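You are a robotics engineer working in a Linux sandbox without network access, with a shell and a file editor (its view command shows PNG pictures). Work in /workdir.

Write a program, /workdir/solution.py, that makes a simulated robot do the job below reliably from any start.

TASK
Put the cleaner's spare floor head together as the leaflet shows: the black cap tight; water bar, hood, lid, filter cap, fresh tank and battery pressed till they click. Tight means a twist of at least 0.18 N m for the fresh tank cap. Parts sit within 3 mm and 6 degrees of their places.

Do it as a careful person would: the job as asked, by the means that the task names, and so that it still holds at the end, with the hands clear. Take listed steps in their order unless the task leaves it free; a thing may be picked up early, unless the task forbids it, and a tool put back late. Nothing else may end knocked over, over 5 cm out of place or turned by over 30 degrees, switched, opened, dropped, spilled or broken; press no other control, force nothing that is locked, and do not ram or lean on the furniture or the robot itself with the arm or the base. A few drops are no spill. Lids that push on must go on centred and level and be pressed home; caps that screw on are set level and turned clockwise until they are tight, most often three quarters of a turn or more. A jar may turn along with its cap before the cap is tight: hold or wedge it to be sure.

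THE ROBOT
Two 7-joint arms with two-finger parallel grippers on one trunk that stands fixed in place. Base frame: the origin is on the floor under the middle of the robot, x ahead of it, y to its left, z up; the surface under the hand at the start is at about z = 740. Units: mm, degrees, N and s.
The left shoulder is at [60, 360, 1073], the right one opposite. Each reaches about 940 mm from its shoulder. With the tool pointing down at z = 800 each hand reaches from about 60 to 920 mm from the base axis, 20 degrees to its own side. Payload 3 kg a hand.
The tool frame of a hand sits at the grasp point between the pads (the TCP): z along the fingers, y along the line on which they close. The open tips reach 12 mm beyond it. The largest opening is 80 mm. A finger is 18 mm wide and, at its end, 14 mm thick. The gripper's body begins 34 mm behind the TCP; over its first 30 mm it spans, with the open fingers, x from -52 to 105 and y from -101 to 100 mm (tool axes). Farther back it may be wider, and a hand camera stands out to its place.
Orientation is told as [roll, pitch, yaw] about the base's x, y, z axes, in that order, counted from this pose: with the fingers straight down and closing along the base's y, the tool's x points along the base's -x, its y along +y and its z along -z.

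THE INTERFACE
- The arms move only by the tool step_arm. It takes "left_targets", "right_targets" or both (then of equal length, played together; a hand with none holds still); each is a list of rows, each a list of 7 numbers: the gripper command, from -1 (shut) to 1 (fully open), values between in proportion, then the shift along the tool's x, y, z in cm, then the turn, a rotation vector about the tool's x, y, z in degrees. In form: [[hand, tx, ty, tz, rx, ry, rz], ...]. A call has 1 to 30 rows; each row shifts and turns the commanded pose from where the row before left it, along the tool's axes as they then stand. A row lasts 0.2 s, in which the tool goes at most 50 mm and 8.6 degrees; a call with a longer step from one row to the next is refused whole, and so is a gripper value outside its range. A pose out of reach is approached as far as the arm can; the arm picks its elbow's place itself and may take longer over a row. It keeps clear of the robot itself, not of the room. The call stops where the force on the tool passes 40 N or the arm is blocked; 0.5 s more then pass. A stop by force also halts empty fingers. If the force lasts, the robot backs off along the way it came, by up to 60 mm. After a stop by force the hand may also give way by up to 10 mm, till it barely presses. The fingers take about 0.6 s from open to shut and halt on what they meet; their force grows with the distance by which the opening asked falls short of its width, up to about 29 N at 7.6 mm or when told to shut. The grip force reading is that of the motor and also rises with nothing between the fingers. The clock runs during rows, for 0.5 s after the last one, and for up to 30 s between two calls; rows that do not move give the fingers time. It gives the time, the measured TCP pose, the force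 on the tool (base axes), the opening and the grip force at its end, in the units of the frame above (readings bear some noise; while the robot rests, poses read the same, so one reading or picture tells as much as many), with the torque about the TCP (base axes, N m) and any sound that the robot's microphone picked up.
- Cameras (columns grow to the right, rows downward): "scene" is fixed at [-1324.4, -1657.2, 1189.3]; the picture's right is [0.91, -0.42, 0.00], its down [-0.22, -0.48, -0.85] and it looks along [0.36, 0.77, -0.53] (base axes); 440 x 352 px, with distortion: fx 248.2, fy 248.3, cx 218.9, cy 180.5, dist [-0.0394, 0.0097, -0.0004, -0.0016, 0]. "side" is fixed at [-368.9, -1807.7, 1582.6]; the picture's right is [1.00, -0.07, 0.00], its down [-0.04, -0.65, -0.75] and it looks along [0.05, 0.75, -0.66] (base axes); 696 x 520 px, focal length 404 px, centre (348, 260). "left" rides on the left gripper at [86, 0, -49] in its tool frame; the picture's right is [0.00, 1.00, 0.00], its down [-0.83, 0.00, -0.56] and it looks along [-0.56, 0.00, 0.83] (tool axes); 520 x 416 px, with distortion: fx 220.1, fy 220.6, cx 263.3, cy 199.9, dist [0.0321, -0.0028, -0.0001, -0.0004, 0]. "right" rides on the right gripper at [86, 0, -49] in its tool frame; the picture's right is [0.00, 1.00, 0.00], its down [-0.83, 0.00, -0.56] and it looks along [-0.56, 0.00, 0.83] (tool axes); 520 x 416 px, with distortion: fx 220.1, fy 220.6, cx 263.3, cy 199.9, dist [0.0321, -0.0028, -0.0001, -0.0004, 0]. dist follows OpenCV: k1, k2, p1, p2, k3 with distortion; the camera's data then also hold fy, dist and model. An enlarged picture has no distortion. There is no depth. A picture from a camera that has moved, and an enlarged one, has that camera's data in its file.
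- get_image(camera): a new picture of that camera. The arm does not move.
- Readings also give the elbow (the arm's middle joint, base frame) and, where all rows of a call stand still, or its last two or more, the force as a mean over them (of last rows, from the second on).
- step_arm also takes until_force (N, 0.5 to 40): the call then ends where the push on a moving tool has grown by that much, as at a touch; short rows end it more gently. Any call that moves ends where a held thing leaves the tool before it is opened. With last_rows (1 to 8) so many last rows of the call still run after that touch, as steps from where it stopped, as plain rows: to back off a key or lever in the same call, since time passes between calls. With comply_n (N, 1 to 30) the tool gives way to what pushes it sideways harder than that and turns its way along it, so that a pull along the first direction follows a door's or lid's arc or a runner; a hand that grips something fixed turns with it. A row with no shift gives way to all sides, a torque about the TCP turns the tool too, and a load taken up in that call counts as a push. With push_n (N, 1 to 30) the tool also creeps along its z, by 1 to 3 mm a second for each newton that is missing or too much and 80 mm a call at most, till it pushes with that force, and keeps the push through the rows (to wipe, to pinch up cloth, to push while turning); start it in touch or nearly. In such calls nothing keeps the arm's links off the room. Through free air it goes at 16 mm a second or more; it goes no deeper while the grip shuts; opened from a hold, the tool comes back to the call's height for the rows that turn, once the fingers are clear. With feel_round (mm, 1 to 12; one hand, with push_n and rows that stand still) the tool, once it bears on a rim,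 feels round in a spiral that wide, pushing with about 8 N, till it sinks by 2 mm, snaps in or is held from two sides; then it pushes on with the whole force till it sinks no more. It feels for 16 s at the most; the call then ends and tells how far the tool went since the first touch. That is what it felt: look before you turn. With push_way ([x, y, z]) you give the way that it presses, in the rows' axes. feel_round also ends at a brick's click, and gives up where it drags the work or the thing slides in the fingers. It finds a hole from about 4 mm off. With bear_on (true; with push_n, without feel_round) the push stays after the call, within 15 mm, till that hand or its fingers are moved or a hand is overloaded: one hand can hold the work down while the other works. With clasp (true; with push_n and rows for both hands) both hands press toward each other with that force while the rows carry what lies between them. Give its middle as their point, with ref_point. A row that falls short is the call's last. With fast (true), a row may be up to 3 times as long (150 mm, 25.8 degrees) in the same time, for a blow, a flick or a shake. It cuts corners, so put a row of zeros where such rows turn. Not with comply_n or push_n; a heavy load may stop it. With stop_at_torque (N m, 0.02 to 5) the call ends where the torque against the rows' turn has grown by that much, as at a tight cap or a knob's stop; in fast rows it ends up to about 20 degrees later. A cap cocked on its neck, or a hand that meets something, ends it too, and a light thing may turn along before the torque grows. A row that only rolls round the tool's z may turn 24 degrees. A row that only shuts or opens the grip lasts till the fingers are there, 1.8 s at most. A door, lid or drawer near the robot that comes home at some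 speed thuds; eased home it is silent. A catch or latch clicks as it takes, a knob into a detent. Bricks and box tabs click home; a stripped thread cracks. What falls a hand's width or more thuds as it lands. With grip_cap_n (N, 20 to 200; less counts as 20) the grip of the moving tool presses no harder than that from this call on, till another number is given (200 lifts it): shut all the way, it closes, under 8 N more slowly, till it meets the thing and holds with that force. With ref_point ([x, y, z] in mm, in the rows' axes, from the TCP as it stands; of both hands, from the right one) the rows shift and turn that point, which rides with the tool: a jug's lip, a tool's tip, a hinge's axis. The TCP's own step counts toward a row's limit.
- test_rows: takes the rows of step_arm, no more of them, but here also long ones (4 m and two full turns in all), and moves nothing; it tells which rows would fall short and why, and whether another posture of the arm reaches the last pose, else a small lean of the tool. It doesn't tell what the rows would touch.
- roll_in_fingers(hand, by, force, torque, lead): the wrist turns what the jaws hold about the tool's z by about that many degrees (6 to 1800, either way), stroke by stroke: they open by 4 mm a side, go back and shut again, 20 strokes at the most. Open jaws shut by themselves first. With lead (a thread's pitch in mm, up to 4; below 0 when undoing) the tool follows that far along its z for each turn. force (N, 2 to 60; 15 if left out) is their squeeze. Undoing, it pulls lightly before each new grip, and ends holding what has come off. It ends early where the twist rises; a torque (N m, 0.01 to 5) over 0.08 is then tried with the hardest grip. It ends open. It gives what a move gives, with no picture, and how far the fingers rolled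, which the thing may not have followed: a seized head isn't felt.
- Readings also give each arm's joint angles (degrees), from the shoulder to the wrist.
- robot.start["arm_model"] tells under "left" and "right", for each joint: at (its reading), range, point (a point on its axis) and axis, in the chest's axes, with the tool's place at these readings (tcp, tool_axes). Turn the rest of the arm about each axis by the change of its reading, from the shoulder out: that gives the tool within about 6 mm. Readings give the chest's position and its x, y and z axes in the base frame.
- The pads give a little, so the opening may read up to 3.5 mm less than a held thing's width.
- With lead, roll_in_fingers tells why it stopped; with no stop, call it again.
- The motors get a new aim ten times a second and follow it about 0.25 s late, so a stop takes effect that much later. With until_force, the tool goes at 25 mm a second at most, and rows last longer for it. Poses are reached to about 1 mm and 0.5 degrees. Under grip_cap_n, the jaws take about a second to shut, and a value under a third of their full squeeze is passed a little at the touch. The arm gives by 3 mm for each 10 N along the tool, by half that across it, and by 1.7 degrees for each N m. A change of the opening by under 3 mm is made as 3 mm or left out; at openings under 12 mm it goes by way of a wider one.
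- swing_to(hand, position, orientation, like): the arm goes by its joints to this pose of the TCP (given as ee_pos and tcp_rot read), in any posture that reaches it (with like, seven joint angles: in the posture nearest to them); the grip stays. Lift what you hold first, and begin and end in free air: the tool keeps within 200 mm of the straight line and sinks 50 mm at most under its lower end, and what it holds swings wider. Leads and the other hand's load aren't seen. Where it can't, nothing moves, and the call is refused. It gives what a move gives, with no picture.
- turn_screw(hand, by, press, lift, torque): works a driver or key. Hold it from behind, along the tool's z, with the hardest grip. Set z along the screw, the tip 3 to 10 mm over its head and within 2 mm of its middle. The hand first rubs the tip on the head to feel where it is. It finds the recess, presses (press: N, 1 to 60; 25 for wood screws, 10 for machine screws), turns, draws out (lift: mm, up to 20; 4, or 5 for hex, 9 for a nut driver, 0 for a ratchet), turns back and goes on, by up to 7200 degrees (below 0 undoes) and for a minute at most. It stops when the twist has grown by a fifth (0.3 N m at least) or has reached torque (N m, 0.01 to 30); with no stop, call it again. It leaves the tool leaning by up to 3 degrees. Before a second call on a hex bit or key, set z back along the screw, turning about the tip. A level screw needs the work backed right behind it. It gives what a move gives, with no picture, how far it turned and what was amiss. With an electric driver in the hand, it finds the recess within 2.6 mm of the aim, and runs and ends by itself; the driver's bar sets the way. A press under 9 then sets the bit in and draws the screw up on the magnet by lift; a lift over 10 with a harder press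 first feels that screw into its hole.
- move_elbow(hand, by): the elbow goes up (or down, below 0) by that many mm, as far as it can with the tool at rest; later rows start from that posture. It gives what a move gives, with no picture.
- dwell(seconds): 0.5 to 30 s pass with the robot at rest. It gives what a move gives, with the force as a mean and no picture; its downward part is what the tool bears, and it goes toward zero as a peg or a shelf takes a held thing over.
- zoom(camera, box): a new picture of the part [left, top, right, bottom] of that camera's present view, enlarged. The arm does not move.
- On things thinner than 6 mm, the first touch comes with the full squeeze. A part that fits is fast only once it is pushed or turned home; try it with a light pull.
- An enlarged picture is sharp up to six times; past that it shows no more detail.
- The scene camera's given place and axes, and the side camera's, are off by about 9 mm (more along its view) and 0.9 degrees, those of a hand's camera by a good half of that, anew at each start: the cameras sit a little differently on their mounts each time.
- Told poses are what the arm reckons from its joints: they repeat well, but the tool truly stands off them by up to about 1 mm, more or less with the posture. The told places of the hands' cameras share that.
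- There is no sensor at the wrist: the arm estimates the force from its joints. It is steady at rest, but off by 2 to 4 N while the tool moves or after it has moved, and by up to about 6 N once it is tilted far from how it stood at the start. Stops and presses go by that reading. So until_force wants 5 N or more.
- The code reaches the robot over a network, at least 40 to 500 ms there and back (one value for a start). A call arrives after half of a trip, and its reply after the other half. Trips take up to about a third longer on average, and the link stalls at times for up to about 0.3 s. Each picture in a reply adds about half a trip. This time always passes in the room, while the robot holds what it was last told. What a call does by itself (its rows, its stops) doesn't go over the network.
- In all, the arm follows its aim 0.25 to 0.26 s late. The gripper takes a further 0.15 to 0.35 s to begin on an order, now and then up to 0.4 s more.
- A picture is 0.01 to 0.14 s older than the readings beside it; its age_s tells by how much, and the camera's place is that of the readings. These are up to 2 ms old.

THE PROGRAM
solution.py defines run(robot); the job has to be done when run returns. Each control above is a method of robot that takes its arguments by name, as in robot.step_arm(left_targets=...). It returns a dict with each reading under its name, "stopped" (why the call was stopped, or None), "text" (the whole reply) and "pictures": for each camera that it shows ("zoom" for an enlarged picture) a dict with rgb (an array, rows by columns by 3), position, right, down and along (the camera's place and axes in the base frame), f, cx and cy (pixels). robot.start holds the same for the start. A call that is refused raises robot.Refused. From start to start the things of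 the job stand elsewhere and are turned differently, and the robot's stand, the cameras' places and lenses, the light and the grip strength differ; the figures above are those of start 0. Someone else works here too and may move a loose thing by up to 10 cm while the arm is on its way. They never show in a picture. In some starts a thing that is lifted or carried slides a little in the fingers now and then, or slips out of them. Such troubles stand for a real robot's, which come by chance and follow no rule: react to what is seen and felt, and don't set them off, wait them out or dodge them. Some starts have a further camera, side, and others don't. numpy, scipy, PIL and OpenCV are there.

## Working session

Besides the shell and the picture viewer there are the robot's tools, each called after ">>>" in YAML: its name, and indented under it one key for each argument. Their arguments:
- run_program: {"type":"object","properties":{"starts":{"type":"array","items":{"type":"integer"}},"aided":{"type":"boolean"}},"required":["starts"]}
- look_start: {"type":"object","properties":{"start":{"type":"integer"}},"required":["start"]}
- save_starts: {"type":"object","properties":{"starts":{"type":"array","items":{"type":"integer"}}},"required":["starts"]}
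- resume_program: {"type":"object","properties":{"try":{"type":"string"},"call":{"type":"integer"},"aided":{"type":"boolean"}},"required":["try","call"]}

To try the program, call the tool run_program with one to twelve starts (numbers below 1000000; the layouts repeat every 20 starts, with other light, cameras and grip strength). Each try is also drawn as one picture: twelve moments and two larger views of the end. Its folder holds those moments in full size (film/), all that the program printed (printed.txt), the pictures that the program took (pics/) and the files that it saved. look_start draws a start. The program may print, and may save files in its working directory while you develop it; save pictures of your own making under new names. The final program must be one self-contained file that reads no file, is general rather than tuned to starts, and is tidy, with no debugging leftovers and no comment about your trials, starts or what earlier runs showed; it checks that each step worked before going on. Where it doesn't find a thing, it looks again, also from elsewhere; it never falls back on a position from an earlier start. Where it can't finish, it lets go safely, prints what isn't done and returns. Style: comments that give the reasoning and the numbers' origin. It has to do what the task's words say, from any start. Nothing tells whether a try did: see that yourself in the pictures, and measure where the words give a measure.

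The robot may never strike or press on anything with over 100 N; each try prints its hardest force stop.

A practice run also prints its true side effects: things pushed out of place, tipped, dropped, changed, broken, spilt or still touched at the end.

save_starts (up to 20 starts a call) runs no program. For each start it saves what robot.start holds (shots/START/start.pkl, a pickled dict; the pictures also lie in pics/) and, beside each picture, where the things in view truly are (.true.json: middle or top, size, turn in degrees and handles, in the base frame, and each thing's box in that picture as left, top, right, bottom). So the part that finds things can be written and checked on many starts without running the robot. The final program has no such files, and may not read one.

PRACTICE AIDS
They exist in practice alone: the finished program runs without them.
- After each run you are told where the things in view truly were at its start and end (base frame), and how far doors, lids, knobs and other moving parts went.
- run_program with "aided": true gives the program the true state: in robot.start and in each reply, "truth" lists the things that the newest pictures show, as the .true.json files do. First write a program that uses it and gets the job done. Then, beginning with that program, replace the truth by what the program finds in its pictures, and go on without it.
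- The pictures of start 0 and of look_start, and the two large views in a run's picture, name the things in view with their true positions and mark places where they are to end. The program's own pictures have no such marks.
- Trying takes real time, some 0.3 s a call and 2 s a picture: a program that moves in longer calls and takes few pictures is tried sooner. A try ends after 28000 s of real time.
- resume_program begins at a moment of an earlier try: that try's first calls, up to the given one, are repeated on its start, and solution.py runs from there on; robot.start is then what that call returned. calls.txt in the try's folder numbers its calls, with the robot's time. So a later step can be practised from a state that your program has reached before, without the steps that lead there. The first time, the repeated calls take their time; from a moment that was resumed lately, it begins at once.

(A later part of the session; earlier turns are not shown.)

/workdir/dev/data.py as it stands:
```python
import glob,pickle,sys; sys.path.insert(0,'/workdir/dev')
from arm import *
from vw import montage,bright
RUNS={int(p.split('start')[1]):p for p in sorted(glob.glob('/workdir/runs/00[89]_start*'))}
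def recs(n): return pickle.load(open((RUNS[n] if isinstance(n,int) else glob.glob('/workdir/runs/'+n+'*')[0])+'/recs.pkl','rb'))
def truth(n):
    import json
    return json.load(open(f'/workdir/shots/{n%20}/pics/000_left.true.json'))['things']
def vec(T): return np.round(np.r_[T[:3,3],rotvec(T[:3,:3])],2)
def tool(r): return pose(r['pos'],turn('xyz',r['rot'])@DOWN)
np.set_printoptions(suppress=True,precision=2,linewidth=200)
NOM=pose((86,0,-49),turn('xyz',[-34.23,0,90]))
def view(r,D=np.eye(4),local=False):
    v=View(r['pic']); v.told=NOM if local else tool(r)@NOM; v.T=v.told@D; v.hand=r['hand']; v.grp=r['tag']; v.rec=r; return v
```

```bash
cd /workdir; sed -n 1,470p src/6_job.py
```

```text
# ----------------------------------------------------------------------------------------------- the job

SURVEY = dict(left=[(480, 100), (690, 100), (690, 450), (480, 450)], right=[(480, -250), (690, -250)])
WORK_TOP = (230, -560), (1020, 700)     # all that the arms reach, and room for the leaflet behind it
TALLEST = 92                            # the top of the tallest loose part, over the table
MEETING = (450, 0, 1040)                # before the chest, where level hands still pass over the assembly
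SPIN, STROKE = 165, 30                  # degrees that the cap is turned at a time: by the fingertips, and gripped
OFF_PLACE, OFF_TURN = 3, 5              # beyond these a part is not in its place; the task allows 3 and 6


class Job:
    def __init__(self, robot):
        self.rig = Rig(robot)
        self.arms = [Arm(self.rig, name) for name in ('left', 'right')]
        counts = [key for key, _, _ in STEPS]
        self.parts = [Part(key) for key in KINDS for _ in range(counts.count(key) or 1)]
        self.chassis = self.parts[0]
        self.failed = []            # tool poses at which the present step went wrong
        self.laid = None            # the arm that has let go of a part in its seat, and that part
        self.clicks_due = 0         # the count of clicks once the present step is done
        self.cap_twist = 0          # N m that the black cap has borne
        self.ground = None          # points on the things as they stood: between those there is table

    # ---- what is where

    def cloud(self, but=(), near=None):
        """Points on all known things, or on those within a hand's reach of a place."""
        known = [part for part in self.parts if part.pose is not None and part not in but]
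        points = np.concatenate([np.zeros((0, 3))] + [part.points(1 if part.key == 'leaflet' else 3) for part in known])
        return points if near is None else points[norm(points[:, :2] - near[:2], axis=1) < 320]

    def loose(self, key=None):
        return [part for part in self.parts if part.kind.grips and part.seat is None and key in (None, part.key)]

    def fitted(self):
        return [part for part in self.parts if part is self.chassis or part.seat is not None]

    def move_chassis(self, place):
        self.chassis.pose = place
        for part in self.fitted()[1:]:
            part.pose = place @ part.seat

    # ---- getting about

    def cross(self, arm, goal):
        """Up, over and down, no higher than is needed to pass 20 mm above all that lies by the way.
        Tells whether the arm got there with its elbow up."""
        start, way = arm.aim, goal[:2, 3] - arm.aim[:2, 3]
        body = corners(hand_boxes(80)).reshape(-1, 3)
        if arm.load:
            body = np.r_[body, apply(arm.load.pose, arm.load.part.model.skin[::50])]
        height, ends = -np.inf, [start, goal]
        if (leans(start) or leans(goal)) and (norm(way) > 100 or angle(start, goal) > 30):
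            ends[1:1] = map(upright, (start, goal))     # a leaning hand taken round would swing the elbow down
        if norm(way) > 15 or angle(start, goal) > 10:
            points = self.cloud([arm.load.part] if arm.load else [])
            aside = cKDTree([tool[:2, 3] for tool in arm.route(start, goal, step=15)]).query(points[:, :2])[0]
            order = np.argsort(aside)
            # On a longer way any loose part may have been put there since it was seen.
            tops = np.maximum.accumulate(np.r_[TABLE + (TALLEST - 10 if norm(way) > 60 else 20), points[order, 2]])
            rolls = range(0, 360, 45) if angle(start, goal) > 30 else [0]
            body = np.concatenate([body @ (end[:3, :3] @ turn('z', roll)).T for end in ends for roll in rolls])
            height = (tops[np.searchsorted(aside[order], norm(body[:, :2], axis=1) + 15)] + 20 - body[:, 2]).max()
        over = [lifted(end, max(height - end[2, 3], 0)) for end in ends]
        stopped = arm.go(*[b for a, b in zip([start] + over, over) if not np.allclose(a, b, atol=.01)], goal, goal)
        if not stopped and 3 < distance(arm.pose, goal) < 15:      # half a degree astray makes 5 mm on a long way
            stopped = arm.go(goal, goal)
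        if stopped:
            self.failed.append(goal)
            raise Trouble(stopped)
        arm.lift_elbow()
        return distance(arm.pose, goal) < 5 and angle(arm.pose, goal) < 4 and arm.twist < ASKEW

    def travel(self, arm, goal):
        """Go to a pose. If the arm gets into a twist on the way, set it right and go once more."""
        if not self.cross(arm, goal):
            say('TROUBLE twist', arm.read('joint angles').round(), show(goal))  #DEV
            self.park(arm, untwist=True)
            if not self.cross(arm, goal):
                self.failed.append(goal)
                raise Trouble('the arm does not get there')

    def park(self, arm, untwist=False):
        """Take an arm out to its side, over everything. There it is safe to swing it into a good posture."""
        goal = pose((400, 500 * np.sign(arm.shoulder[1]), 1080), DOWN)
        try:
            there = distance(arm.pose, goal) < 20 or self.cross(arm, goal)
        except Trouble:
            there = False
            arm.rise(goal[2, 3] - arm.aim[2, 3])
        if untwist or not there:
            arm.swing_to(goal)

    def make_way_for(self, arm):
        for other in self.arms:
            if other is not arm:
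                self.park(other)

    def within_reach(self, arm, tool):
        """A pose for looking, shifted as far as the arm's reach and the things about it demand."""
        back = 15 * unit((arm.shoulder - tool[:3, 3]) * [1, 1, 0])
        points = self.cloud([arm.load.part] if arm.load else [], tool[:3, 3])
        for _ in range(25):
            tool = arm.unfolded(tool)
            if clearance(tool, 80, points) < 10:
                tool = shifted(tool, back + 15 * UP)
            elif arm.span(tool) > 2 * FOLDED and arm.solve(shifted(tool, -back)) is None:
                tool = shifted(tool, back)
            else:
                break
        return tool

    # ---- finding things

    def look_down(self, arm, xy, height):
        """A picture from over a point. Leaning the hand by 24 degrees leaves the camera 10 off the vertical."""
        rotation = turn('y', 24) @ DOWN
        arm.opening = arm.opening if arm.load else 80
        self.travel(arm, self.within_reach(arm, pose([*xy, height] - rotation @ MOUNT[:3, 3], rotation)))
        if arm.mount is MOUNT and not arm.calibrate():
            arm.go(arm.aim @ pose(rotation=turn('z', 30)))      # in other light, against another background
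            arm.calibrate()
        view = arm.look()
        if arm.load:
            view.blank(apply(arm.pose @ arm.load.pose, arm.load.part.model.skin[::10]))
        return view

    def survey(self, offset=(0, 0)):
        """Pictures of the whole work top, from where the hand still passes over the leaflet."""
        views = []
        for arm in self.arms:
            self.make_way_for(arm)
            views += [self.look_down(arm, np.add(xy, offset), 1110) for xy in SURVEY[arm.name]]
        return views

    @staticmethod
    def match(model, place, views, spread, reach, fine, hiding=None):
        """Fit a model. Gives its pose, the share of edges met, and a score that counts its colours too."""
        move, met = fit([(model, place)], views, spread, reach, fine, hiding)
        return move @ place, met, met * (colour_match(model, move @ place, views) + .2)

    def best_find(self, part, model, sweep, fallen=False):
        """The likeliest pose of a thing in a sweep, where no other is known to stand, and its score."""
        free = np.ones((2, *sweep.shape), np.uint8)         # on the table, and on the chassis
        built = self.fitted()
        for other in self.parts:
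            if other.pose is not None and other is not part and not (part is self.chassis and other in built):
                for layer in free[:1 if other in built else 2]:
                    layer[sweep.covered(other.points(7), margin=1)] = 0
        for place in part.ruled_out:
            free[:, norm(sweep.xy - place[:2], axis=2) < 12] = 0
        floor = TABLE + {'chassis': 8, 'leaflet': 0}.get(part.key, TRAY - 1)
        # The leaflet faces the robot; half a turn of a twofold part shows all that there is to see.
        upright = (-140, -40) if part.key == 'leaflet' else (0, {0: 0, 1: 360, 2: 180}[part.kind.fold])
        rests = [LEVEL, *part.kind.lies, *(part.kind.falls if fallen else ())]
        ways = [(rest, level) for rest in rests for level in ((0, 1) if fallen else (0,))]
        scans = [sweep.scan(model, rest, TABLE + 22 if level else floor, upright if rest is LEVEL else (0, 360))
                 for rest, level in ways]
        scores = np.array([score * (free[1] > free[0] if level else free[0])
                           for (score, _), (_, level) in zip(scans, ways)])
        finds, top = [(0, None)], scores.max()
        for _ in range(6 if fallen else 3):
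            way, i, j = np.unravel_index(scores.argmax(), scores.shape)
            score, place = scores[way, i, j], scans[way][1](i, j)
            if score <= max(.6 * top, 0):
                break
            scores[way, max(i - 4, 0):i + 5, max(j - 4, 0):j + 5] = 0
            tilt, yaw = 6 if fallen else 1.5, min(10, 300 / norm(model.size))
            # Only its stripe tells the hood's front from its back.
            for guess in [place, place @ pose(rotation=turn('z', 180))][:2 if part.key == 'hood' else 1]:
                found, _, quality = self.match(model, guess, sweep.views, (3, 3, 2, tilt, tilt, yaw), 8, .6)
                # Things mostly stand as they are fitted, and some look much the same upside down.
                finds.append((quality * score ** .5 * (1 if ways[way][0] is LEVEL else .87), found))
        return max(finds, key=lambda find: find[0])

    def find_all(self, parts, fallen=False, offset=(0, 0)):
        """Search the whole work top for these parts. Gives the last one's score."""
        sweep, score = Sweep(self.survey(offset), *WORK_TOP), 0
        for part in parts:
            part.pose = None
        for part in parts:
            score, part.pose = self.best_find(part, part.model, sweep, fallen)
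            part.score = part.score or score
        say('found', *[f'{p.key}:{p.score:.2f}' for p in parts])  #DEV
        for view in sweep.views: debug('survey', view, [(p.model, p.pose) for p in parts if p.pose is not None])  #DEV
        return score

    def sweep_round(self, arm, place):
        """Three nearer pictures about a place. A thing may have been moved by 100 mm, or have rolled."""
        self.make_way_for(arm)
        views = [self.look_down(arm, place[:2] + offset, 1030) for offset in ((-10, -70), (90, 0), (-10, 70))]
        return Sweep(views, place[:2] - 240, place[:2] + 240)

    def find_again(self, arm, part, fallen=False):
        """Look for a part about where it last was; failing that, everywhere and lying any way."""
        sweep = self.sweep_round(arm, part.middle)
        score, part.pose = self.best_find(part, part.model, sweep, fallen)
        enough = max(.6 * part.score, .11)      # chance likenesses score up to about 0.1
        if score < enough and not fallen:
            score, part.pose = self.best_find(part, part.model, sweep, True)
        say(' again', part.key, round(score, 2), part.pose is not None and show(part.pose))  #DEV
        for view in sweep.views[:2] * (part.pose is not None): debug('again', view, [(part.model, part.pose)])  #DEV
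        if score < enough and self.find_all([part], True, (-40, 50)) < enough:
            part.ruled_out = part.ruled_out[-1:]        # it may have been ruled out where it is
        part.just_found = True

    def find_chassis_again(self, arm):
        built = [solid.at(part.seat[:3, 3], part.seat[:3, :3])
                 for part in self.fitted()[1:] for solid in part.model.solids]
        sweep = self.sweep_round(arm, self.chassis.middle)
        score, place = self.best_find(self.chassis, Model(self.chassis.model.solids + built, 1.5), sweep)
        say(' chassis again', round(score, 2), show(inv(self.chassis.pose) @ place))  #DEV
        if score < .1:
            raise Trouble('the chassis is not to be seen')
        self.move_chassis(place)

    def look_over(self, arm, part, near, unlike=None):
        """A close picture of a part, with the hand 75 mm over it and turned as near as may be to a pose.
        A long part goes across the picture, so that both its ends show."""
        spot = np.r_[part.middle[:2], max(part.points(10)[:, 2].max() + 75, TABLE + TALLEST + 20)]
        yaws = np.arange(0, 360, 30) + np.degrees(np.arctan2(-near[0, 1], near[1, 1]))
        if part.model.size[0] > 99:
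            yaws = np.degrees(np.arctan2(part.pose[1, 0], part.pose[0, 0])) + np.array([90, -90, 60, -60, 120, -120])
        tools = [arm.unfolded(pose(spot, turn('z', yaw) @ DOWN)) for yaw in yaws]
        tools = [tool for tool in tools if unlike is None or angle(tool, unlike) > 75]
        points = self.cloud((), spot)
        options = [(angle(tool, near) / 100 + 3 * abs(tool[:3, 0] @ part.pose[:3, 0]) * (part.model.size[0] > 99), tool)
                   for tool in tools if clearance(tool, 80, points) > 5]
        tool = self.easiest(arm, options, 0)[1]
        arm.opening = 80
        self.travel(arm, self.within_reach(arm, min(tools, key=lambda t: angle(t, near))) if tool is None else tool)
        return arm.look(np.r_[part.points(20), part.middle + (CORNERS - .5) * [110, 110, 0]])

    def sight(self, arm, part, near):
        """Make sure of a part just before it is taken, for it may have been moved."""
        model, believed, just_found, part.just_found = part.model, part.pose, part.just_found, False
        views, hiding = [self.look_over(arm, part, near)], self.cloud([part], part.middle)
        place, met, score = self.match(model, believed, views, (3, 3, 1, 1, 1, 3), 8, .3, hiding)
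        if part.key == 'hood' or just_found or place[2, 2] < .7:
            ways = [(place, met, score)]
            ways += [self.match(model, flip, views, (3, 3, 1, 1, 1, 2), 8, .3, hiding) for flip in part.flips(place)]
            merits = [its_score * explained(model, way, views[0]) * (its_met > .36) for way, its_met, its_score in ways]
            say(' flips', [(round(f[0][2, 2]), round(float(f[1]), 2), round(float(f[2]), 2)) for f in ways], np.round(merits, 2))  #DEV
            if max(merits) > 1.15 * merits[0]:
                part.pose = ways[np.argmax(merits)][0]
                raise Trouble('it lies the other way round')
        # Pushed along its length a part still meets most edges, but its colour is missing at one end.
        long = model.size.argmax()
        along, end = model.skin[:, long], min(20, model.size[long] / 5)
        ends = [colour_match(model, place, views, region)
                for region in (along < along.min() + end, along > along.max() - end)]
        whole = model.size[long] < 70 or min(ends) > .4 * colour_match(model, place, views)
        say(' seen', show(inv(believed) @ place), round(met, 2), round(score, 2), np.round(ends, 2))  #DEV
        debug('pick ' + part.key, views[0], [(model, place)])  #DEV
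        if met > .36 and score > .17 and whole and distance(place, believed) < 5:
            part.pose = place
        elif not just_found or met < .28:
            if just_found:
                part.ruled_out.append(part.middle)
            self.find_again(arm, part)
            raise Trouble('it is not where it was')
        return views

    def sight_chassis(self, view, about):
        """Correct the chassis' pose by all of the assembly that shows. Gives the share met and the shift."""
        hiding, things = self.cloud((), about), [(part.model, part.pose) for part in self.fitted()]
        move, met = fit(things, [view], (2, 2, .7, .2, .2, 1), 6, .2, hiding, pose(about))
        self.move_chassis(move @ self.chassis.pose)
        debug('assembly', view, [(p.model, p.pose) for p in self.fitted()], hiding)  #DEV
        return met, norm(apply(move, about) - about)

    # ---- planning

    def easiest(self, arm, options, headroom):
        """Of (cost, tool pose) options, the cheapest once the arm's strain is added: a long reach, a wrist
        near the end of its roll, and a twisted arm. It has to reach so much higher too."""
        best = np.inf, None
        for cost, tool in sorted(options, key=lambda option: option[0]):
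            if cost >= best[0]:
                break
            joints = arm.solve(tool)
            if joints is not None and arm.solve(lifted(tool, headroom), joints) is not None:
                cost += (max(0, norm(tool[:2, 3] - arm.shoulder[:2]) - 550) / 150) ** 2
                cost += ((joints[6] - arm.limits[6].mean()) / 160) ** 4 + (joints[4] / 55) ** 4 + (joints[2] / 20) ** 4
                cost += 15 * sum(norm(tool[:2, 3] - bad[:2, 3]) < 30 and angle(tool, bad) < 12 for bad in self.failed)
                best = min(best, (cost, tool), key=lambda option: option[0])
        return best

    @staticmethod
    def with_room(options, opening, points, floor=TABLE + TRAY):
        """The options at which the hand fits and leans by 63 degrees at most. Tightness and lean cost more."""
        rated = [(cost, tool, clearance(tool, opening, points, floor)) for cost, tool in options if tool[2, 2] < -.45]
        return [(cost + 12 / room + 20 * (1 + tool[2, 2]), tool) for cost, tool, room in rated if room > .5]

    def plan(self, part, goals, choice, ignoring=()):
        """The best way to take a part to one of some (cost, pose) goals in one grip, or None."""
        if not goals:
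            return None
        here, there = (self.cloud([part, *ignoring], apply(at, part.model.middle)) for at in (part.pose, goals[0][1]))
        plans = []
        for grip in choice[::1 if part.kind.fold == 1 else 2]:      # a twin stands for the hand turned round
            places = [(cost, goal @ grip.tool) for cost, goal in goals if (goal @ grip.tool)[2, 2] < -.45]
            picks = places and self.with_room([(0, tool) for tool in part.tools_for(grip)], grip.span + 3, here)
            if picks and grip.span < 75 and gap_to_points(grip.tool, grip.width + 7, part.model.skin[::3]) > .5:
                places = self.with_room(places, grip.width + 6, there)
                for arm in self.arms:
                    a, pick = self.easiest(arm, picks, 90)
                    b, place = self.easiest(arm, places, part.kind.mouth + 40)
                    if np.isfinite(a + b):
                        plans.append(Plan(a + b + grip.cost, part, arm, grip, pick, place))
        return min(plans, key=lambda plan: plan.cost, default=None)

    def plan_fitting(self, part, seat, ignoring=()):
        drops, twins = part.kind.drops, part.twins(self.chassis.pose @ seat)
        goals = [(.3 * (drop - drops[0]), lifted(twin, drop)) for drop in drops for twin in twins]
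        return self.plan(part, goals, part.kind.grips, ignoring)

    def free_spots(self, part, sweep, count=5):
        """Some places, well apart, where the table or a tray is bare and flat enough to set a part on."""
        radius, half_width = norm(part.model.size[:2]) / 2, part.model.size[:2].min() / 2
        room = cKDTree(self.cloud([part])[::5, :2]).query(sweep.xy)[0]
        span = int(2 * min(radius, 60) / sweep.CELL) + 3
        rough = cv2.dilate(cv2.blur(abs(sweep.edges(1, None)).astype(np.float32), (3, 3)), np.ones((span, span)))
        cost = 10 * rough + 20 / np.clip(room - radius, 10, 80) + np.maximum(radius + 10 - room, 0) / 15
        cost += norm(sweep.xy - self.chassis.middle[:2], axis=2) / 400
        cost[~sweep.covered(self.ground) | (room < half_width + 15)] = np.inf
        for _ in range(count):
            if np.isfinite(cost.min()):
                spot = sweep.xy[np.unravel_index(cost.argmin(), cost.shape)]
                cost[norm(sweep.xy - spot, axis=2) < 90] = np.inf
                yield spot

    def stands(self, part, spot, rest):
        """The poses in which a part fits on a spot, resting so, just higher than a tray's floor."""
        others = cKDTree(self.cloud([part])[::3, :2])
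        places = [lifted(part.standing(spot, turn('z', yaw) @ rest), TRAY + 1) for yaw in range(0, 360, 30)]
        return [place for place in places if others.query(apply(place, part.model.skin[::20])[:, :2])[0].min() > 8]

    def plan_aside(self, part, spot, rest=LEVEL, onward=None, ignoring=()):
        """A plan to set a part on a spot, resting so, and turned so that onward() finds a plan from there."""
        def plan_for(goals):
            return (self.plan(part, goals, part.kind.grips, ignoring)
                    or self.plan(part, goals, part.kind.spare, ignoring))
        places = self.stands(part, spot, rest)
        plan, now, goals = plan_for([(0, place) for place in places]), part.pose, []
        if not (plan and onward):
            return plan
        for part.pose in places:
            goals += [(later.cost, part.pose) for later in [onward()] if later]
        part.pose = now
        return plan_for(goals)

    def plan_hand_over(self, part, spot):
        """A plan for both arms: one lifts a part as it lies, and the other takes it over and stands it on a spot."""
        here, there = self.cloud([part], part.middle), self.cloud([part], spot)
        goals, twins = self.stands(part, spot, LEVEL), part.twins(np.eye(4))[::1 if part.kind.fold else 6]
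        lifts, landings = [], []        # each arm's half of a plan; the meeting is filled in last
        for grip in (*part.kind.grips, *part.kind.spare):
            picks = self.with_room([(0, tool) for tool in part.tools_for(grip)], grip.width + 3, here, part.floor)
            places = self.with_room([(0, goal @ grip.tool) for goal in goals], grip.width + 6, there)
            if (picks or places) and gap_to_points(grip.tool, grip.width + 7, part.model.skin[::3]) > .5:
                for arm in self.arms:
                    cost, pick = self.easiest(arm, picks, 90)
                    lifts.append(Plan(cost, part, arm, grip, pick, None))
                    cost, place = self.easiest(arm, places, 60)
                    landings += [Plan(cost, part, arm, replace(grip, tool=twin @ grip.tool), None, place)
                                 for twin in twins]
        pairs = [(a, b) for a in lifts for b in landings if a.arm is not b.arm and np.isfinite(a.cost + b.cost)]
        for lift, landing in sorted(pairs, key=lambda pair: pair[0].cost + pair[1].cost):
            first, second = lift.grip, landing.grip
            if hands_pass((first.tool, first.width + 10), (second.tool, second.width + 14)):
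                meeting = self.meeting(part, (lift.arm, first), (landing.arm, second))
                if meeting is not None:
                    onward = replace(landing, pick=meeting @ second.tool)
                    return replace(lift, cost=lift.cost + landing.cost, place=meeting @ first.tool, onward=onward)
        return None

    def meeting(self, part, *holds):
        """The pose of a part in the air at which two arms, each with a grip, come at it from their own sides."""
        (giver, first), (_, second) = holds
        facing = spin(swing(first.tool[:3, 2] - second.tool[:3, 2], giver.shoulder * [0, -1, 0]))
        best = np.inf, None
        for roll in range(0, 360, 30):
            place = pose(MEETING, turn('y', roll) @ facing) @ pose(-part.model.middle)
            tools = [(arm, place @ grip.tool) for arm, grip in holds]
            if all(tool[0, 2] > -.1 and tool[2, 2] < .1 for _, tool in tools):      # neither backward nor upward
                cost = sum(self.easiest(arm, [(tool[2, 2], at)], 0)[0]
                           for arm, tool in tools for at in (tool, self.way_out(arm, tool)[-1]))
                best = min(best, (cost, place), key=lambda option: option[0])
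        return best[1]

    @staticmethod
    def way_out(arm, tool):
        """From a meeting: back until the fingers are clear, then aside until the hand is free to turn."""
        back = tool @ pose((0, 0, -60))
        return back, shifted(back, 130 * unit(arm.shoulder * [0, 1, 0]))

    def plans_to_help(self, part, seat):
        """For a part that no one grip brings to its seat: stand it on a free spot, where either hand can
        grip it anew; else lay it there so that it can be stood up; else turn it over from hand to hand;
        else move a neighbour out of the way; else draw it out of its corner with a slanted grip."""
        sweep = Sweep(self.survey(), *WORK_TOP)
        spots, lying = list(self.free_spots(part, sweep)), part.pose[:3, :3]
        plans = [(0, self.plan_aside(part, spot, LEVEL, lambda: self.plan_fitting(part, seat))) for spot in spots]
        if abs(lying[2, 2]) < .7:       # one more move weighs as much as an awkward reach
            plans += [(7, self.plan_aside(part, spot, lying, lambda: self.plan_aside(part, spot))) for spot in spots]
        yield min(plans, key=lambda pair: pair[0] + pair[1].cost if pair[1] else np.inf, default=(0, None))[1]
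        for spot in spots if lying[2, 2] < .7 else ():
            yield self.plan_hand_over(part, spot)
        others = [other for other in self.loose() if other is not part and other.pose is not None]
        others.sort(key=lambda other: norm(other.points(9) - part.middle, axis=1).min())
        for count, other in enumerate(others[:5], 1):
            gone = others[:count]       # the one whose going makes room is surely in the way
            if (self.plan_fitting(part, seat, gone)
                    or any(self.plan_aside(part, spot, ignoring=gone) for spot in spots[:2])):
                for spot in self.free_spots(other, sweep):
                    if norm(spot - part.middle[:2]) > 150:
                        yield self.plan_aside(other, spot)
        for spot in spots[:3]:
            goals = [(0, place) for place in self.stands(part, spot, lying)]
            yield self.plan(part, goals, slanted([*part.kind.grips, *part.kind.spare]))

    # ---- taking and setting down

    @staticmethod
    def close_on(arm, part, grip):
        """Shut the jaws, and tell whether they hold something of the right width. The pads give, so a width
        reads 1 mm short. The foam is only nipped, so that it stays nearly round."""
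        opening, leeway = (grip.width - 4, 12) if part.key == 'foam' else (0, 4)
        arm.grip(opening)
        return arm.read('finger_force') > 1 and abs(arm.read('grip_width') + 1 - grip.width) < leeway

    def pick(self, plan):
        arm, part, grip = plan.arm, plan.part, plan.grip
        say(part.key, arm.name, 'cost', round(plan.cost, 1), 'pick', show(plan.pick @ pose(rotation=DOWN)), 'place', show(plan.place @ pose(rotation=DOWN)), 'room', round(clearance(plan.pick, grip.width + 3, self.cloud([part])), 1), round(clearance(plan.place, grip.width + 6, self.cloud([part])), 1))  #DEV
        self.make_way_for(arm)
        views = self.sight(arm, part, plan.pick)
        goal = min(part.tools_for(grip), key=lambda tool: angle(tool, plan.pick), default=plan.pick)
        for other in self.loose():      # close neighbours are measured in the same picture
            if other is not part and other.pose is not None and clearance(goal, grip.span + 14, other.points(3)) < 4:
                hiding = self.cloud([other])
                place, met, _ = self.match(other.model, other.pose, views, (2, 2, 1, 1, 1, 2), 6, .3, hiding)
                say(' neighbour', other.key, show(inv(other.pose) @ place), round(met, 2))  #DEV
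                other.pose = place if met > .4 else other.pose
        # Where there is little room the fingers go down the middle of it.
        points = self.cloud([part], part.middle)
        gap = max(np.arange(grip.gap, 1.2, -.5),
                  key=lambda gap: min(gap, clearance(goal, grip.span + 2 * gap, points, -np.inf)))
        arm.opening = opening = min(80, grip.span + 2 * gap)
        say(' gap', gap, round(clearance(goal, opening, points), 1)) if gap < grip.gap else 0  #DEV
        if clearance(goal, opening, points, part.floor - 1) < .3:
            self.failed.append(goal)
            raise Trouble('there is no room for the hand')
        self.travel(arm, lifted(goal, 55))
        if arm.lower(goal) > 4:
            arm.rise(40)
            self.failed.append(goal)
            self.find_again(arm, part)
            if len(self.failed) > 1:
                self.find_all([other for other in self.loose() if other is not part])
            raise Trouble('the hand met something on its way down')
        if not self.close_on(arm, part, grip):
            arm.grip(opening)
            arm.rise(60)
            self.failed.append(goal)
            self.find_again(arm, part)
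            raise Trouble('the jaws did not close on it')
        # The jaws centre and straighten the part; along the pads it stays where it was.
        offset = (inv(arm.pose) @ goal)[:3, 3] * [1, 0, 1]
        arm.load = Load(part, pose(offset) @ inv(grip.tool), grip.width, goal @ inv(grip.tool))
```

```bash
cd /workdir; cat dev/t_survey.py; echo ------; cat dev/t_new.py; ls runs | tail -30; ls runs/050_start128 | head -30; nproc
```

```text
from data import *
from see import *
import time
SEG,DD=pickle.load(open('dev/cal_finger.pkl','rb')); GT=pickle.load(open('dev/gt.pkl','rb'))
I=np.eye(3)
REST=dict(chassis=[(I,360)],leaflet=[(I,100)],hood=[(I,360)],bar=[(I,180)],roller=[(I,180)],basket=[(I,180)],float=[(I,0)],foam=[(I,0)],comb=[(I,180)],sieve=[(I,0)],vent=[(I,0)],fresh=[(I,360),(turn('y',90),360),(turn('y',-90),360)],battery=[(I,180)],lid=[(I,180)],dirty=[(I,180)],cap=[(I,0)],wheel=[(I,180)])
ims=[];ST={};OUT={}
for n in eval(sys.argv[1]):
    V=[view(r,DD[n,r['hand']]) for r in recs(n) if r['tag'][0]=='s']
    for v in V: hand_mask(v,tool(v.rec),80); v.cast=white_balance(v)
    t0=time.time(); sw=Sweep(V,(250,-520),(900,680)); free=np.ones(sw.shape,np.uint8); found=[]
    for k,rests in REST.items():
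        m=MODELS[k]; t=time.time(); maps=[sw.scan(m,R,{'chassis':748,'leaflet':740}.get(k,743),p,-90 if k=='leaflet' else 0) for R,p in rests]; t1=time.time()-t
        for cnt in range(2 if k in('wheel','roller','comb') else 1):
            S=np.array([s*free for s,_ in maps]); C=[]
            for _ in range(3):
                r,i,j=np.unravel_index(S.argmax(),S.shape); s0=S[r,i,j]; T=maps[r][1](i,j); S[r,max(i-4,0):i+5,max(j-4,0):j+5]=0
                if C and s0<.5*C[0][1]: break
                for T in ([T,T@pose(R=turn('z',180))] if k=='hood' else [T]):
                    T,p=fit(m,T,V,(3,3,2,1.5,1.5,min(10,300/np.linalg.norm(m.hi-m.mid))),8,.6)
                    h=hue_match(m,T,V); C.append((p*(h+.2)*s0**.5,s0,p,h,T))
            C.sort(key=lambda c:-c[0]); T=C[0][-1]; found.append((k,T))
            ij=((apply(T,m.skin)[:,:2]-sw.lo)/sw.cell).round().astype(np.int32)[:,::-1]; cv2.fillConvexPoly(free,cv2.convexHull(ij.copy()),0)
            err=[np.linalg.norm(G[:3,3]-T[:3,3]) for g,G in GT[n] if g==k]
            ST.setdefault(k,[]).append([*C[0][:4],max([c[0] for c in C if np.linalg.norm(c[-1][:3,3]-T[:3,3])>15]+[0])/C[0][0] if cnt or k not in('wheel','roller','comb') else 0])
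            if (err and min(err)>3 and k!='chassis') or (k=='leaflet' and n==119): print(n,f'{k:8s}',*[np.array(c[1:4]) for c in C],'err',np.round(min(err+[999]),1),vec(T))
    OUT[n]=found
    for v in (V[3],V[5]):
        im=None
        for k,T in found: im=draw(v,MODELS[k],T,im)
        im[~v.free]//=2; ims.append(im[:330,60:460])
montage(ims,6,'dev/t.png',.85)
for k,a in ST.items(): print(f'{k:8s}',np.min(a,0)[:4],np.median(a,0)[:4],np.max(a,0)[4].round(2))
pickle.dump(OUT,open('dev/found.pkl','wb'))
------
import sys,time,pickle,glob; sys.path.insert(0,'/workdir/dev')
from sol import *
import hooks
SEG,DD=pickle.load(open('/workdir/dev/cal_finger.pkl','rb')); GT=pickle.load(open('/workdir/dev/gt.pkl','rb'))
class FakeRobot: pass
def job_for(n):
    r=FakeRobot(); r.start=pickle.load(open(f'/workdir/shots/{n%20}/start.pkl','rb')); return Job(r)
def views_of(n):
    V=[]
    for r in pickle.load(open(glob.glob(f'/workdir/runs/00[89]_start{n}')[0]+'/recs.pkl','rb')):
        if r['tag'][0]=='s':
            tool=pose(r['pos'],turn('xyz',r['rot'])@DOWN); v=View(r['pic'],tool@MOUNT@DD[n,r['hand']])
            for b in hand_boxes(80)[:9]+[-1,1]: v.blank(apply(tool,np.clip(corners(b),[-99,-75,-45],[99,75,99])))
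            v.cast=v.colour_cast(); V.append(v)
    return V
if __name__=='__main__':
  OUT={}
  for n in eval(sys.argv[1]):
    J=job_for(n); V=views_of(n); J.survey=lambda offset=0:V; t=time.time(); hooks.S['rb']=None
    import io,contextlib
    with contextlib.redirect_stdout(io.StringIO()): J.begin()
    t1=time.time()-t; out=[]
    for p in J.parts:
        e=min([distance(G,p.pose) for g,G in GT[n] if g=={'filter_cap':'vent'}.get(p.key,p.key)]+[99])
        if (4<e and p.key!='leaflet') or p.score<.16: out.append(f'{p.key} e{e:.0f} s{p.score:.2f}')
    OUT[n]=[p.pose for p in J.parts]; t=time.time()
    for key,place,inside in STEPS:
        seat=pose(place); P=[x for x in (J.plan_fitting(p,seat) for p in J.loose(key)) if x]
        if not P: out.append('NOPLAN '+key); p=J.loose(key)[0]
        else:
            pl=min(P,key=lambda x:x.cost); p=pl.part
            if pl.cost>11: out.append(f'{key}:{pl.arm.name[0]}{pl.cost:.0f}')
        p.seat=seat; p.pose=J.chassis.pose@seat
    print(n,f'{t1:.0f}s {time.time()-t:.0f}s',*out,sep=' | ',flush=True)
  pickle.dump(OUT,open(f'/workdir/dev/found_{n}.pkl','wb'))
038_start80
039_start92
039_start93
039_start94
040_start112
040_start95
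040_start96
040_start97
040_start98
040_start99
041_start97
042_start95
043_start120
043_start121
043_start122
043_start123
043_start124
043_start125
044_start94
045_start94
046_start94
047_start94
048_start94
049_start94
050_start126
050_start127
050_start128
050_start129
050_start130
050_start131
calls.txt
film
film.png
moves.txt
ov_000.jpg
ov_001.jpg
ov_002.jpg
ov_003.jpg
ov_004.jpg
ov_005.jpg
ov_006.jpg
ov_007.jpg
ov_008.jpg
ov_009.jpg
ov_010.jpg
ov_011.jpg
ov_012.jpg
ov_013.jpg
ov_014.jpg
ov_015.jpg
ov_016.jpg
ov_017.jpg
ov_018.jpg
ov_019.jpg
pics
printed.txt
recs.pkl
solution.py
state_0.pkl
2
```

```bash
cd /workdir; sed -n 470,900p src/6_job.py
```

```text
        arm.load = Load(part, pose(offset) @ inv(grip.tool), grip.width, goal @ inv(grip.tool))
        arm.rise(30)

    def let_go(self, arm):
        load, arm.load = arm.load, None
        load.part.pose = arm.pose @ load.pose
        arm.grip(load.width + 7)
        arm.rise(45)

    def set_down(self, arm, goal):
        """Set the load down at a tool pose; the table may be a tray's thickness lower."""
        self.travel(arm, lifted(goal, 30))
        arm.lower(lifted(goal, -TRAY - 2))
        self.let_go(arm)

    def hand_over(self, plan):
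        """Pass the load to the other hand in the air."""
        giver, taker, grip = plan.arm, plan.onward.arm, plan.onward.grip
        load = giver.load
        self.travel(giver, plan.place)
        view = giver.look(apply(giver.pose @ load.pose, load.part.model.skin[::20]))
        with suppress(Trouble):         # against the room it may not show well, and is then as it was gripped
            self.weigh_grip(giver, view, giver.pose[:3, 3])
        held = giver.pose @ load.pose
        goal, taker.opening = held @ grip.tool, min(80, grip.width + 14)
        if not hands_pass((giver.pose, load.width + 10), (goal, taker.opening)):
            raise Trouble('it has slid so far that the other hand has no room')
        back, aside = self.way_out(taker, goal)
        self.travel(taker, aside)
        taker.go(back)
        taker.go(goal, step=5, until_force=8)
        leaving = taker
        if distance(taker.pose, goal) < 4 and self.close_on(taker, load.part, grip):
            place = plan.onward.place @ inv(grip.tool)
            taker.load, giver.load, leaving = Load(load.part, inv(taker.pose) @ held, grip.width, place), None, giver
        leaving.grip(load.width + 10 if leaving is giver else grip.width + 14)
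        leaving.go(*self.way_out(leaving, leaving.aim), step=15)
        self.park(leaving)
        if leaving is taker:
            raise Trouble('the other hand did not get hold of it')

    def weigh_grip(self, arm, view, about):
        """Measure how the part lies in the fingers. It can slide and swing only along the pads."""
        load, tool = arm.load, arm.pose
        part, hiding = load.part, self.cloud([load.part], about)
        model = MODELS.get('nipped_' + part.key, part.model)

        def measure(guess, spread, reach):
            move, met = fit([(model, guess)], [view], spread, reach, .2, hiding, tool)
            return move @ guess, met
        close = (2, .4, 1.5, 1, 3, 1), 7
        place, met = measure(tool @ load.pose, *close)
        slid, better = measure(measure(tool @ load.pose, (6, .4, 6, 1, 9, 1), 20)[0], *close)
        say(' held', show(inv(tool) @ place @ inv(load.pose)), round(met, 2), 'wide', show(inv(tool) @ slid @ inv(load.pose))[[0, 2, 4]], round(better, 2))  #DEV
        if better > met + .08:
            place, met = slid, better
        debug('hover ' + part.key, view, [(model, place)])  #DEV
        if met < .3:
            raise Trouble('it does not show in the fingers as it should')
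        part.pose, load.pose = place, inv(tool) @ place

    def line_up(self, arm, seat, holder, drop, aside):
        """Bring the load over its seat. Both are measured in one picture, so the errors of arm and camera
        cancel. Gives the tool's pose for letting go, drop mm above the place and aside mm along the tool's x,
        and leaves the part 3 mm over the seat's mouth."""
        load, searched = arm.load, False
        part, entry = load.part, max(load.part.kind.mouth - drop, 0)
        goal = load.tool_at(arm.aim, lifted(self.chassis.pose @ seat, drop))
        for _ in range(5):
            tool, about = arm.pose, (self.chassis.pose @ seat)[:3, 3]
            part.pose = tool @ load.pose
            view = arm.look(np.r_[part.points(20), about + (CORNERS - .5) * [110, 110, 0]])
            self.weigh_grip(arm, view, about)
            met, shift = self.sight_chassis(view, about)
            place = self.chassis.pose @ seat
            say(' seat', np.round(place[:3, 3] - about, 1), round(met, 2))  #DEV
            if (met < .33 or shift > 4.5) and not searched:
                searched = True
                self.find_chassis_again(arm)
                self.travel(arm, lifted(load.tool_at(goal, lifted(self.chassis.pose @ seat, drop)), entry + 18))
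                continue
            if holder:          # it has about a mm of play in its own seat
                hiding = self.cloud((), about)
                move, met = fit([(holder.model, holder.pose)], [view], (.6, .6, .3, .3, .3, .5), 3, .2, hiding)
                say(' holder', np.round((move @ place - place)[:3, 3], 1), round(met, 2))  #DEV
                place = move @ place if met > .4 else place
            goal = load.tool_at(tool, lifted(place, drop))
            if norm((goal - tool)[:2, 3]) < 4 and angle(goal, tool) < 4:
                break
            arm.go(lifted(goal, entry + 18), step=10)
        points = self.cloud([part], about)
        extra = next((dz for dz in (0, 2, 4) if clearance(lifted(goal, dz), load.width + 6, points) > .3), None)
        if extra is None:
            raise Trouble('it has slid so far that the hand has no room')
        goal = goal @ pose((aside, 0, 0))
        arm.go(lifted(goal, entry + 8), step=10)
        arm.settle(lifted(goal, max(entry + 3, extra)))
        return lifted(goal, extra)

    def has_clicked(self, part):
        return part.kind.latches and self.rig.clicks >= self.clicks_due

    def push(self, arm, part, height):
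        """Press straight down, harder step by step, until the part clicks or, if it has no catch, until the
        tool is down at a height. Under load the arm also strains sideways, so each step eases that off."""
        def home():
            return self.has_clicked(part) if part.kind.latches else arm.pose[2, 3] < height + 1
        down = (-arm.pose[2, :3]).tolist()
        for force in (11, 15, 19, 23, 27, 30, 30) if part.kind.latches else (12, 16):       # catches take up to 25 N
            if not home():
                ease = .8 * GIVE_ACROSS * arm.read('force') * [1, 1, 0] @ arm.aim[:3, :3]
                arm.send([[*ease, 0, 0, 0]] + [STILL] * 5, push_n=force, push_way=down)
        if part.kind.latches and not home():        # the reading may run a few N high
            arm.go(*[lifted(arm.aim, -5 * GIVE_ALONG)] * 4)
        pressed = home() and arm.pose[2, 3] < height + OFF_PLACE + 1
        arm.go(lifted(arm.pose, -.5))
        return pressed

    def press(self, arm, part, seat):
        """Press a part that lies in its seat home with the fingertips."""
        point, opening = part.kind.press
        spot = apply(self.chassis.pose @ seat, point) + 12 * UP        # the tips reach 12 mm beyond the TCP
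        tools = [(0, pose(spot, turn('z', yaw) @ DOWN)) for yaw in range(0, 360, 10)]
        options = self.with_room(tools, opening, self.cloud([part], spot))
        for arm in sorted(self.arms, key=lambda other: other is not arm):
            tool = self.easiest(arm, [(cost + angle(tool, arm.aim) / 90, tool) for cost, tool in options], 40)[1]
            if tool is not None:
                self.make_way_for(arm)
                arm.opening = opening
                self.travel(arm, lifted(tool, part.kind.mouth + 12))
                arm.grip(opening)
                # A catch that gives under a hand that is still going lets the hard fingertips strike home.
                arm.lower(lifted(tool, -3 if part.kind.latches else -1), step=1.5)
                home = self.push(arm, part, spot[2])
                say(' pressed', round(arm.pose[2, 3] - spot[2], 1), home)  #DEV
                arm.rise(35)
                return home
        return False

    def insert(self, plan, seat, holder):
        """Put the load in its seat and let go. Tells whether it has clicked home at the right height."""
        arm, kind = plan.arm, plan.part.kind
        drop = (plan.place @ inv(plan.grip.tool))[2, 3] - (self.chassis.pose @ seat)[2, 3]
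        hover = max(kind.mouth - drop, 0) + 18
        # Where the fingers can follow it in, a part is pressed as it is held, which keeps it level.
        pressed = kind.latches and drop < 1
        self.travel(arm, lifted(plan.place, hover))
        # The camera looks at a slant along the tool's x, so that is where a miss most likely lies.
        # Feeling for the hole drags at the work, and comes last.
        for aside, feel in ((0, False), (.6, False), (-.6, False), (0, True), (0, True)):
            goal = self.line_up(arm, seat, holder, drop, aside)
            short = arm.lower(goal)
            say(' short', round(short, 1), 'off', np.round((arm.pose - goal)[:2, 3], 1), 'drop', round(drop, 1))  #DEV
            # A catch begins to hold back up to 8 mm before home, and the foam rubs in its ring.
            allowed = max(9 - drop, 2.5) if kind.latches else 6 if plan.part.key == 'foam' else 2.5
            if feel and short > allowed and arm.pose[2, 2] < -.97:
                arm.send([STILL] * 3, push_n=9, feel_round=3)
                arm.go(arm.pose)
                short = arm.pose[2, 3] - goal[2, 3]
                say(' felt', round(short, 1), 'off', np.round((arm.pose - goal)[:2, 3], 1))  #DEV
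            home = pressed and short < allowed and self.push(arm, plan.part, goal[2, 3])
            say(' pushed', round(arm.pose[2, 3] - goal[2, 3], 1), home) if pressed else 0  #DEV
            # The hand stands too high also if the part has slid in it. So whatever has clicked, or holds
            # fast, is let go: a pull on it would lift the chassis.
            if (self.has_clicked(plan.part) or arm.pose[2, 3] - goal[2, 3] < (2.5 if pressed else allowed)
                    or not arm.draw_out(hover - short)):
                self.let_go(arm)
                return home
        self.failed.append(plan.place)
        raise Trouble('it does not go in')

    # ---- proving

    def inspect(self, arm, part, seat, both_ways=False):
        """Tell whether a part sits in its place, and leave its pose as measured. It is fitted once as held
        by its seat and once as free; a second view, from another side, settles any doubt."""
        views, first = [], None
        for _ in range(2):
            part.pose = self.chassis.pose @ seat
            about = part.pose[:3, 3]
            views.append(self.look_over(arm, part, arm.aim, first))
            first = arm.aim
            self.sight_chassis(views[-1], about)
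            due, hiding = self.chassis.pose @ seat, self.cloud([part], about)
            place, met, _ = self.match(part.model, due, views, (.7, .7, 3, 2, 2, 2), 8, .2, hiding)
            free = self.match(part.model, lifted(due, 4), views, (5, 5, 6, 7, 7, 4), 18, .4, hiding)[0]
            free, better, _ = self.match(part.model, free, views, (1.5, 1.5, 1.5, 2, 2, 2), 6, .2, hiding)
            say(' check', show(inv(due) @ place), round(met, 2), 'free', show(inv(due) @ free), round(better, 2))  #DEV
            if better > met + .05:
                place, met = free, better
            debug('check ' + part.key, views[-1], [(part.model, place)])  #DEV
            part.pose, part.just_found = place, met > .36
            sits = met > .36 and distance(place, due) < OFF_PLACE and norm(part.turn_between(place, due)) < OFF_TURN
            if sits and not both_ways:
                break
        return sits

    def see_home(self, arm, part, seat):
        """Make sure of a part that was let go in its seat; press it if it has to click, or sits high."""
        kind, part.pose = part.kind, self.chassis.pose @ seat
        if (kind.latches or part.key == 'foam') and self.press(arm, part, seat) and kind.latches:
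            return
        for chances in (1, 0):
            sits = self.inspect(arm, part, seat, both_ways=part.key == 'cap')
            if sits and (self.has_clicked(part) or not kind.latches):
                return
            due = self.chassis.pose @ seat
            centred = (part.just_found and norm((part.pose - due)[:2, 3]) < 4
                       and norm(part.turn_between(part.pose, due)) < 12)
            if not (chances and centred and kind.press):
                break
            if self.press(arm, part, seat) and kind.latches:
                return
        self.laid = None
        if not part.just_found:
            self.find_again(arm, part, fallen=True)
        raise Trouble('it does not sit in its place')

    def stroke_start(self, arm, cap, height, opening, stroke):
        """The tool's pose, at a height on the cap's axis, from which there is room for a clockwise stroke.
        Some 4 N sideways tip the tank out of its catch, most easily across its width: so at mid-stroke
        the jaws close along its length."""
        spot, options = apply(cap.pose, (0, 0, height)), []
        points = self.cloud((), spot)
        points = points[norm(points[:, :2] - spot[:2], axis=1) > 23]        # not the cap, nor what it covers
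        for yaw in range(0, 360, 15):
            tools = [pose(spot, self.chassis.pose[:3, :3] @ turn('z', yaw + stroke / 2 - by) @ DOWN)
                     for by in range(0, stroke + 1, 15)]
            if arm.can_roll(tools[0], stroke):
                room = min(clearance(lifted(tool, -THREAD), opening, points) for tool in tools)
                options += [(12 / room + 10 * abs(np.sin(np.radians(yaw))), tools[0])] if room > 2 else []
        return self.easiest(arm, options, 45)[1]

    def run_down(self, arm, cap):
        """Spin the cap down all but the last quarter turn with the fingertips on its top, for each grip
        jolts the tank. Gives how far it has turned, by how far it has sunk."""
        start = self.stroke_start(arm, cap, cap.model.high[2] + 12, 10, SPIN)
        if start is None:
            return 0
        arm.opening, tops = 10, []
        self.travel(arm, lifted(start, 12))
        for _ in range(int(THREAD / PITCH * 360 / SPIN)):
            arm.settle(lifted(start, 5 + (tops[-1] - tops[0] if tops else 0)))
            arm.lower(lifted(start, -THREAD - 3), step=1.5)
            tops.append(arm.pose[2, 3])
            arm.send([[0, 0, 0, 0, 0, 15]] * (SPIN // 15), push_n=6, push_way=[0, 0, 1])
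            tops.append(arm.pose[2, 3])
            say(' spun', np.round(np.subtract(tops[-2:], start[2, 3]), 1), 'clicks', self.rig.clicks)  #DEV
            arm.rise(7)
        arm.rise(15)
        return np.clip(tops[0] - tops[-1], 0, THREAD) / PITCH * 360

    def screw_on(self, arm, cap):
        """Turn the cap clockwise, stroke by stroke, until it bears well over the 0.18 N m asked."""
        for arm in sorted(self.arms, key=lambda other: other is not arm):
            start = self.stroke_start(arm, cap, cap.kind.grips[0].tool[2, 3], 52, STROKE)
            if start is not None:
                break
        else:
            raise Unfinished('there is no room to turn the black cap')
        self.make_way_for(arm)
        turned, borne, rows = self.run_down(arm, cap), [], round(STROKE / 7.5)
        arm.opening = 52
        self.travel(arm, lifted(start, 30))
        arm.lower(start)

        def centred():
            """The shut jaws draw the hand onto the cap's axis, and so tell where that is along their line."""
            closing = arm.pose[:3, 1] * [1, 1, 0]
            return shifted(start, .5 * closing * (closing @ (arm.pose - start)[:3, 3]))
        while turned < 1500 and len(borne) < 60:        # the thread's three turns, and one to find it
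            arm.settle(lifted(start, -PITCH * max(turned - 180, 0) / 360))
            idle = arm.read('torque')[2]
            arm.grip(0, squeeze=20)         # slowly, or the first pad to arrive jolts the tank
            if abs(arm.read('grip_width') - 41) > 4:
                break
            start = centred()
            # The hand follows the thread, and a mm more (3 N) to keep the cap in it.
            stroke = [[0, 0, (PITCH * STROKE / 360 + 1) / rows, 0, 0, 7.5]] * rows
            stopped = arm.send(stroke, stop_at_torque=.3, grip_cap_n=200)
            start = centred()
            # The reading errs by up to 0.15 N m after a move, so 0.45 is aimed at, in two readings running.
            twists = [arm.read('torque')[2] - idle]
            while (stopped or twists[0] > .25) and len(twists) < 9 and np.mean(twists[-2:]) < .45:
                arm.send([[0, 0, 0, 0, 0, 3.5], STILL, STILL])
                twists.append(arm.read('torque')[2] - idle)
            turned += angle(arm.pose, start)
            held = arm.read('torque')[2]
            arm.grip(52)
            borne.append((held - arm.read('torque')[2] + np.mean(twists[-2:])) / 2)
            say(' turned', round(turned), np.round(twists, 2), round(borne[-1], 2), 'clicks', self.rig.clicks)  #DEV
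            if borne[-1] > .38 or len(borne) > 2 and min(borne[-3:]) > .26:
                self.cap_twist = borne[-1]
                arm.rise(45)
                return
        arm.grip(52)
        arm.rise(45)
        self.laid = None        # it has not found the thread, so it is set on anew
        raise Trouble('the cap does not come tight')

    # ---- the steps

    def bring(self, key, seat, holder):
        """Take a part of this kind to its seat or a move nearer to that, from wherever things now are.
        Tells whether it is already known to be home."""
        for part in self.loose(key):
            if part.pose is None:
                self.find_all([part], True, (30, -50))
        parts = [part for part in self.loose(key) if part.pose is not None]
        # A part that has already been brought to the chassis comes first.
        there = [part for part in parts if norm(part.middle - apply(self.chassis.pose, seat[:3, 3])) < 80]
        plans = [plan for plan in (self.plan_fitting(part, seat) for part in there or parts) if plan]
        if not plans:
            plan = next((plan for part in there or parts for plan in self.plans_to_help(part, seat) if plan), None)
            if not plan:
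                self.find_all(self.loose(), True, (-40, 50))
                raise Trouble('no grip is found for it')
            self.pick(plan)
            if plan.onward:
                self.hand_over(plan)
                plan = plan.onward
            self.set_down(plan.arm, plan.place)
            return False
        plan, home = min(plans, key=lambda plan: plan.cost), False
        self.pick(plan)
        try:
            home = self.insert(plan, seat, holder)
        except Dropped:
            if norm((plan.arm.pose @ plan.arm.load.pose - self.chassis.pose @ seat)[:2, 3]) > 10:
                raise
            self.let_go(plan.arm)       # it fell straight into its seat, or onto it
        self.laid = plan.arm, plan.part
        return home

    def attempt(self, key, seat, holder):
        """One go at a step. Gives the part if it ends fitted."""
        home = not self.laid and self.bring(key, seat, holder)
        if not self.laid:
            return None
        arm, part = self.laid
        if not home:
            self.see_home(arm, part, seat)
        if key == 'cap':
            self.screw_on(arm, part)
            seat[2, 3] -= THREAD
        return part

    def recover(self):
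        """Make ready after some trouble: set a held part back, or look for a lost one."""
        for arm in self.arms:
            if arm.load:
                try:
                    arm.rise(5)
                    self.set_down(arm, arm.load.tool_at(arm.aim, arm.load.origin))
                except Dropped:
                    part = arm.load.part
                    self.let_go(arm)
                    self.find_again(arm, part, fallen=True)

    def close_catches(self):
        """A catch that was heard to let go is pressed home again. Most likely it is the latest one."""
        for part in self.fitted()[::-1] * 2:
            if part.kind.latches and self.rig.clicks < self.clicks_due:
                with suppress(Trouble):
                    self.press(self.arms[0], part, part.seat)
        if self.rig.clicks < self.clicks_due:
            raise Unfinished('a catch has let go and does not take again')

    def do_step(self, key, place, inside):
        holder = next((part for part in self.parts if part.key == inside), None)
        self.clicks_due, self.failed, self.laid = self.rig.clicks + KINDS[key].latches, [], None
        reason = 'it needs too many grips'
        for _ in range(12):
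            seat = pose(place)
            try:
                self.recover()
                part = self.attempt(key, seat, holder)
            except Trouble as trouble:
                part, reason = None, str(trouble)
                say('TROUBLE', key, reason[:100])  #DEV
            if part:
                part.seat, part.pose = seat, self.chassis.pose @ seat
                return
        raise Unfinished(reason)

    def begin(self):
        self.find_all(self.parts)
        if self.chassis.pose is None:
            self.find_all(self.parts, offset=(-40, 50))
        if self.chassis.pose is None:
            raise Unfinished('the chassis is not found')
        self.ground = self.cloud()[::20]

    def withdraw(self):
        """Set down whatever is held, and take both hands well clear."""
        for arm in self.arms:
            if arm.load:
                with suppress(Trouble):
                    self.set_down(arm, arm.load.tool_at(arm.aim, arm.load.origin))
            if arm.load:        # then just where it is
                with suppress(Trouble):
                    arm.lower(lifted(arm.pose, TABLE + 20 - arm.pose[2, 3]))
                self.let_go(arm)
        for arm in self.arms:
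            with suppress(Trouble):
                self.park(arm)


def run(robot):
    robot = attach(robot)  #DEV
    job, done = Job(robot), 0
    done = restore(job)  #DEV
    try:
        if not done:  #DEV
          job.begin()  #DEV
        job.begin()  #FINAL
        for step in STEPS:  #FINAL
        for step in STEPS[max(done, 0):]:  #DEV
            done = max(done, 0); keep(job, done)  #DEV
            job.do_step(*step)
            job.close_catches()
            done += 1
        print(f'All parts are fitted. {job.rig.clicks} catches have clicked; the cap bore {job.cap_twist:.2f} N m.')
        say('ALL DONE', job.rig.now['time_s'], 'clicks', job.rig.clicks)  #DEV
    except (Unfinished, Trouble) as reason:
        say('GAVE UP', reason)  #DEV
        print(f'Stopped: {reason}. Not fitted: ' + ', '.join(KINDS[key].name for key, _, _ in STEPS[done:]) + '.')
    finally: robot.save()  #DEV
    job.withdraw()
```

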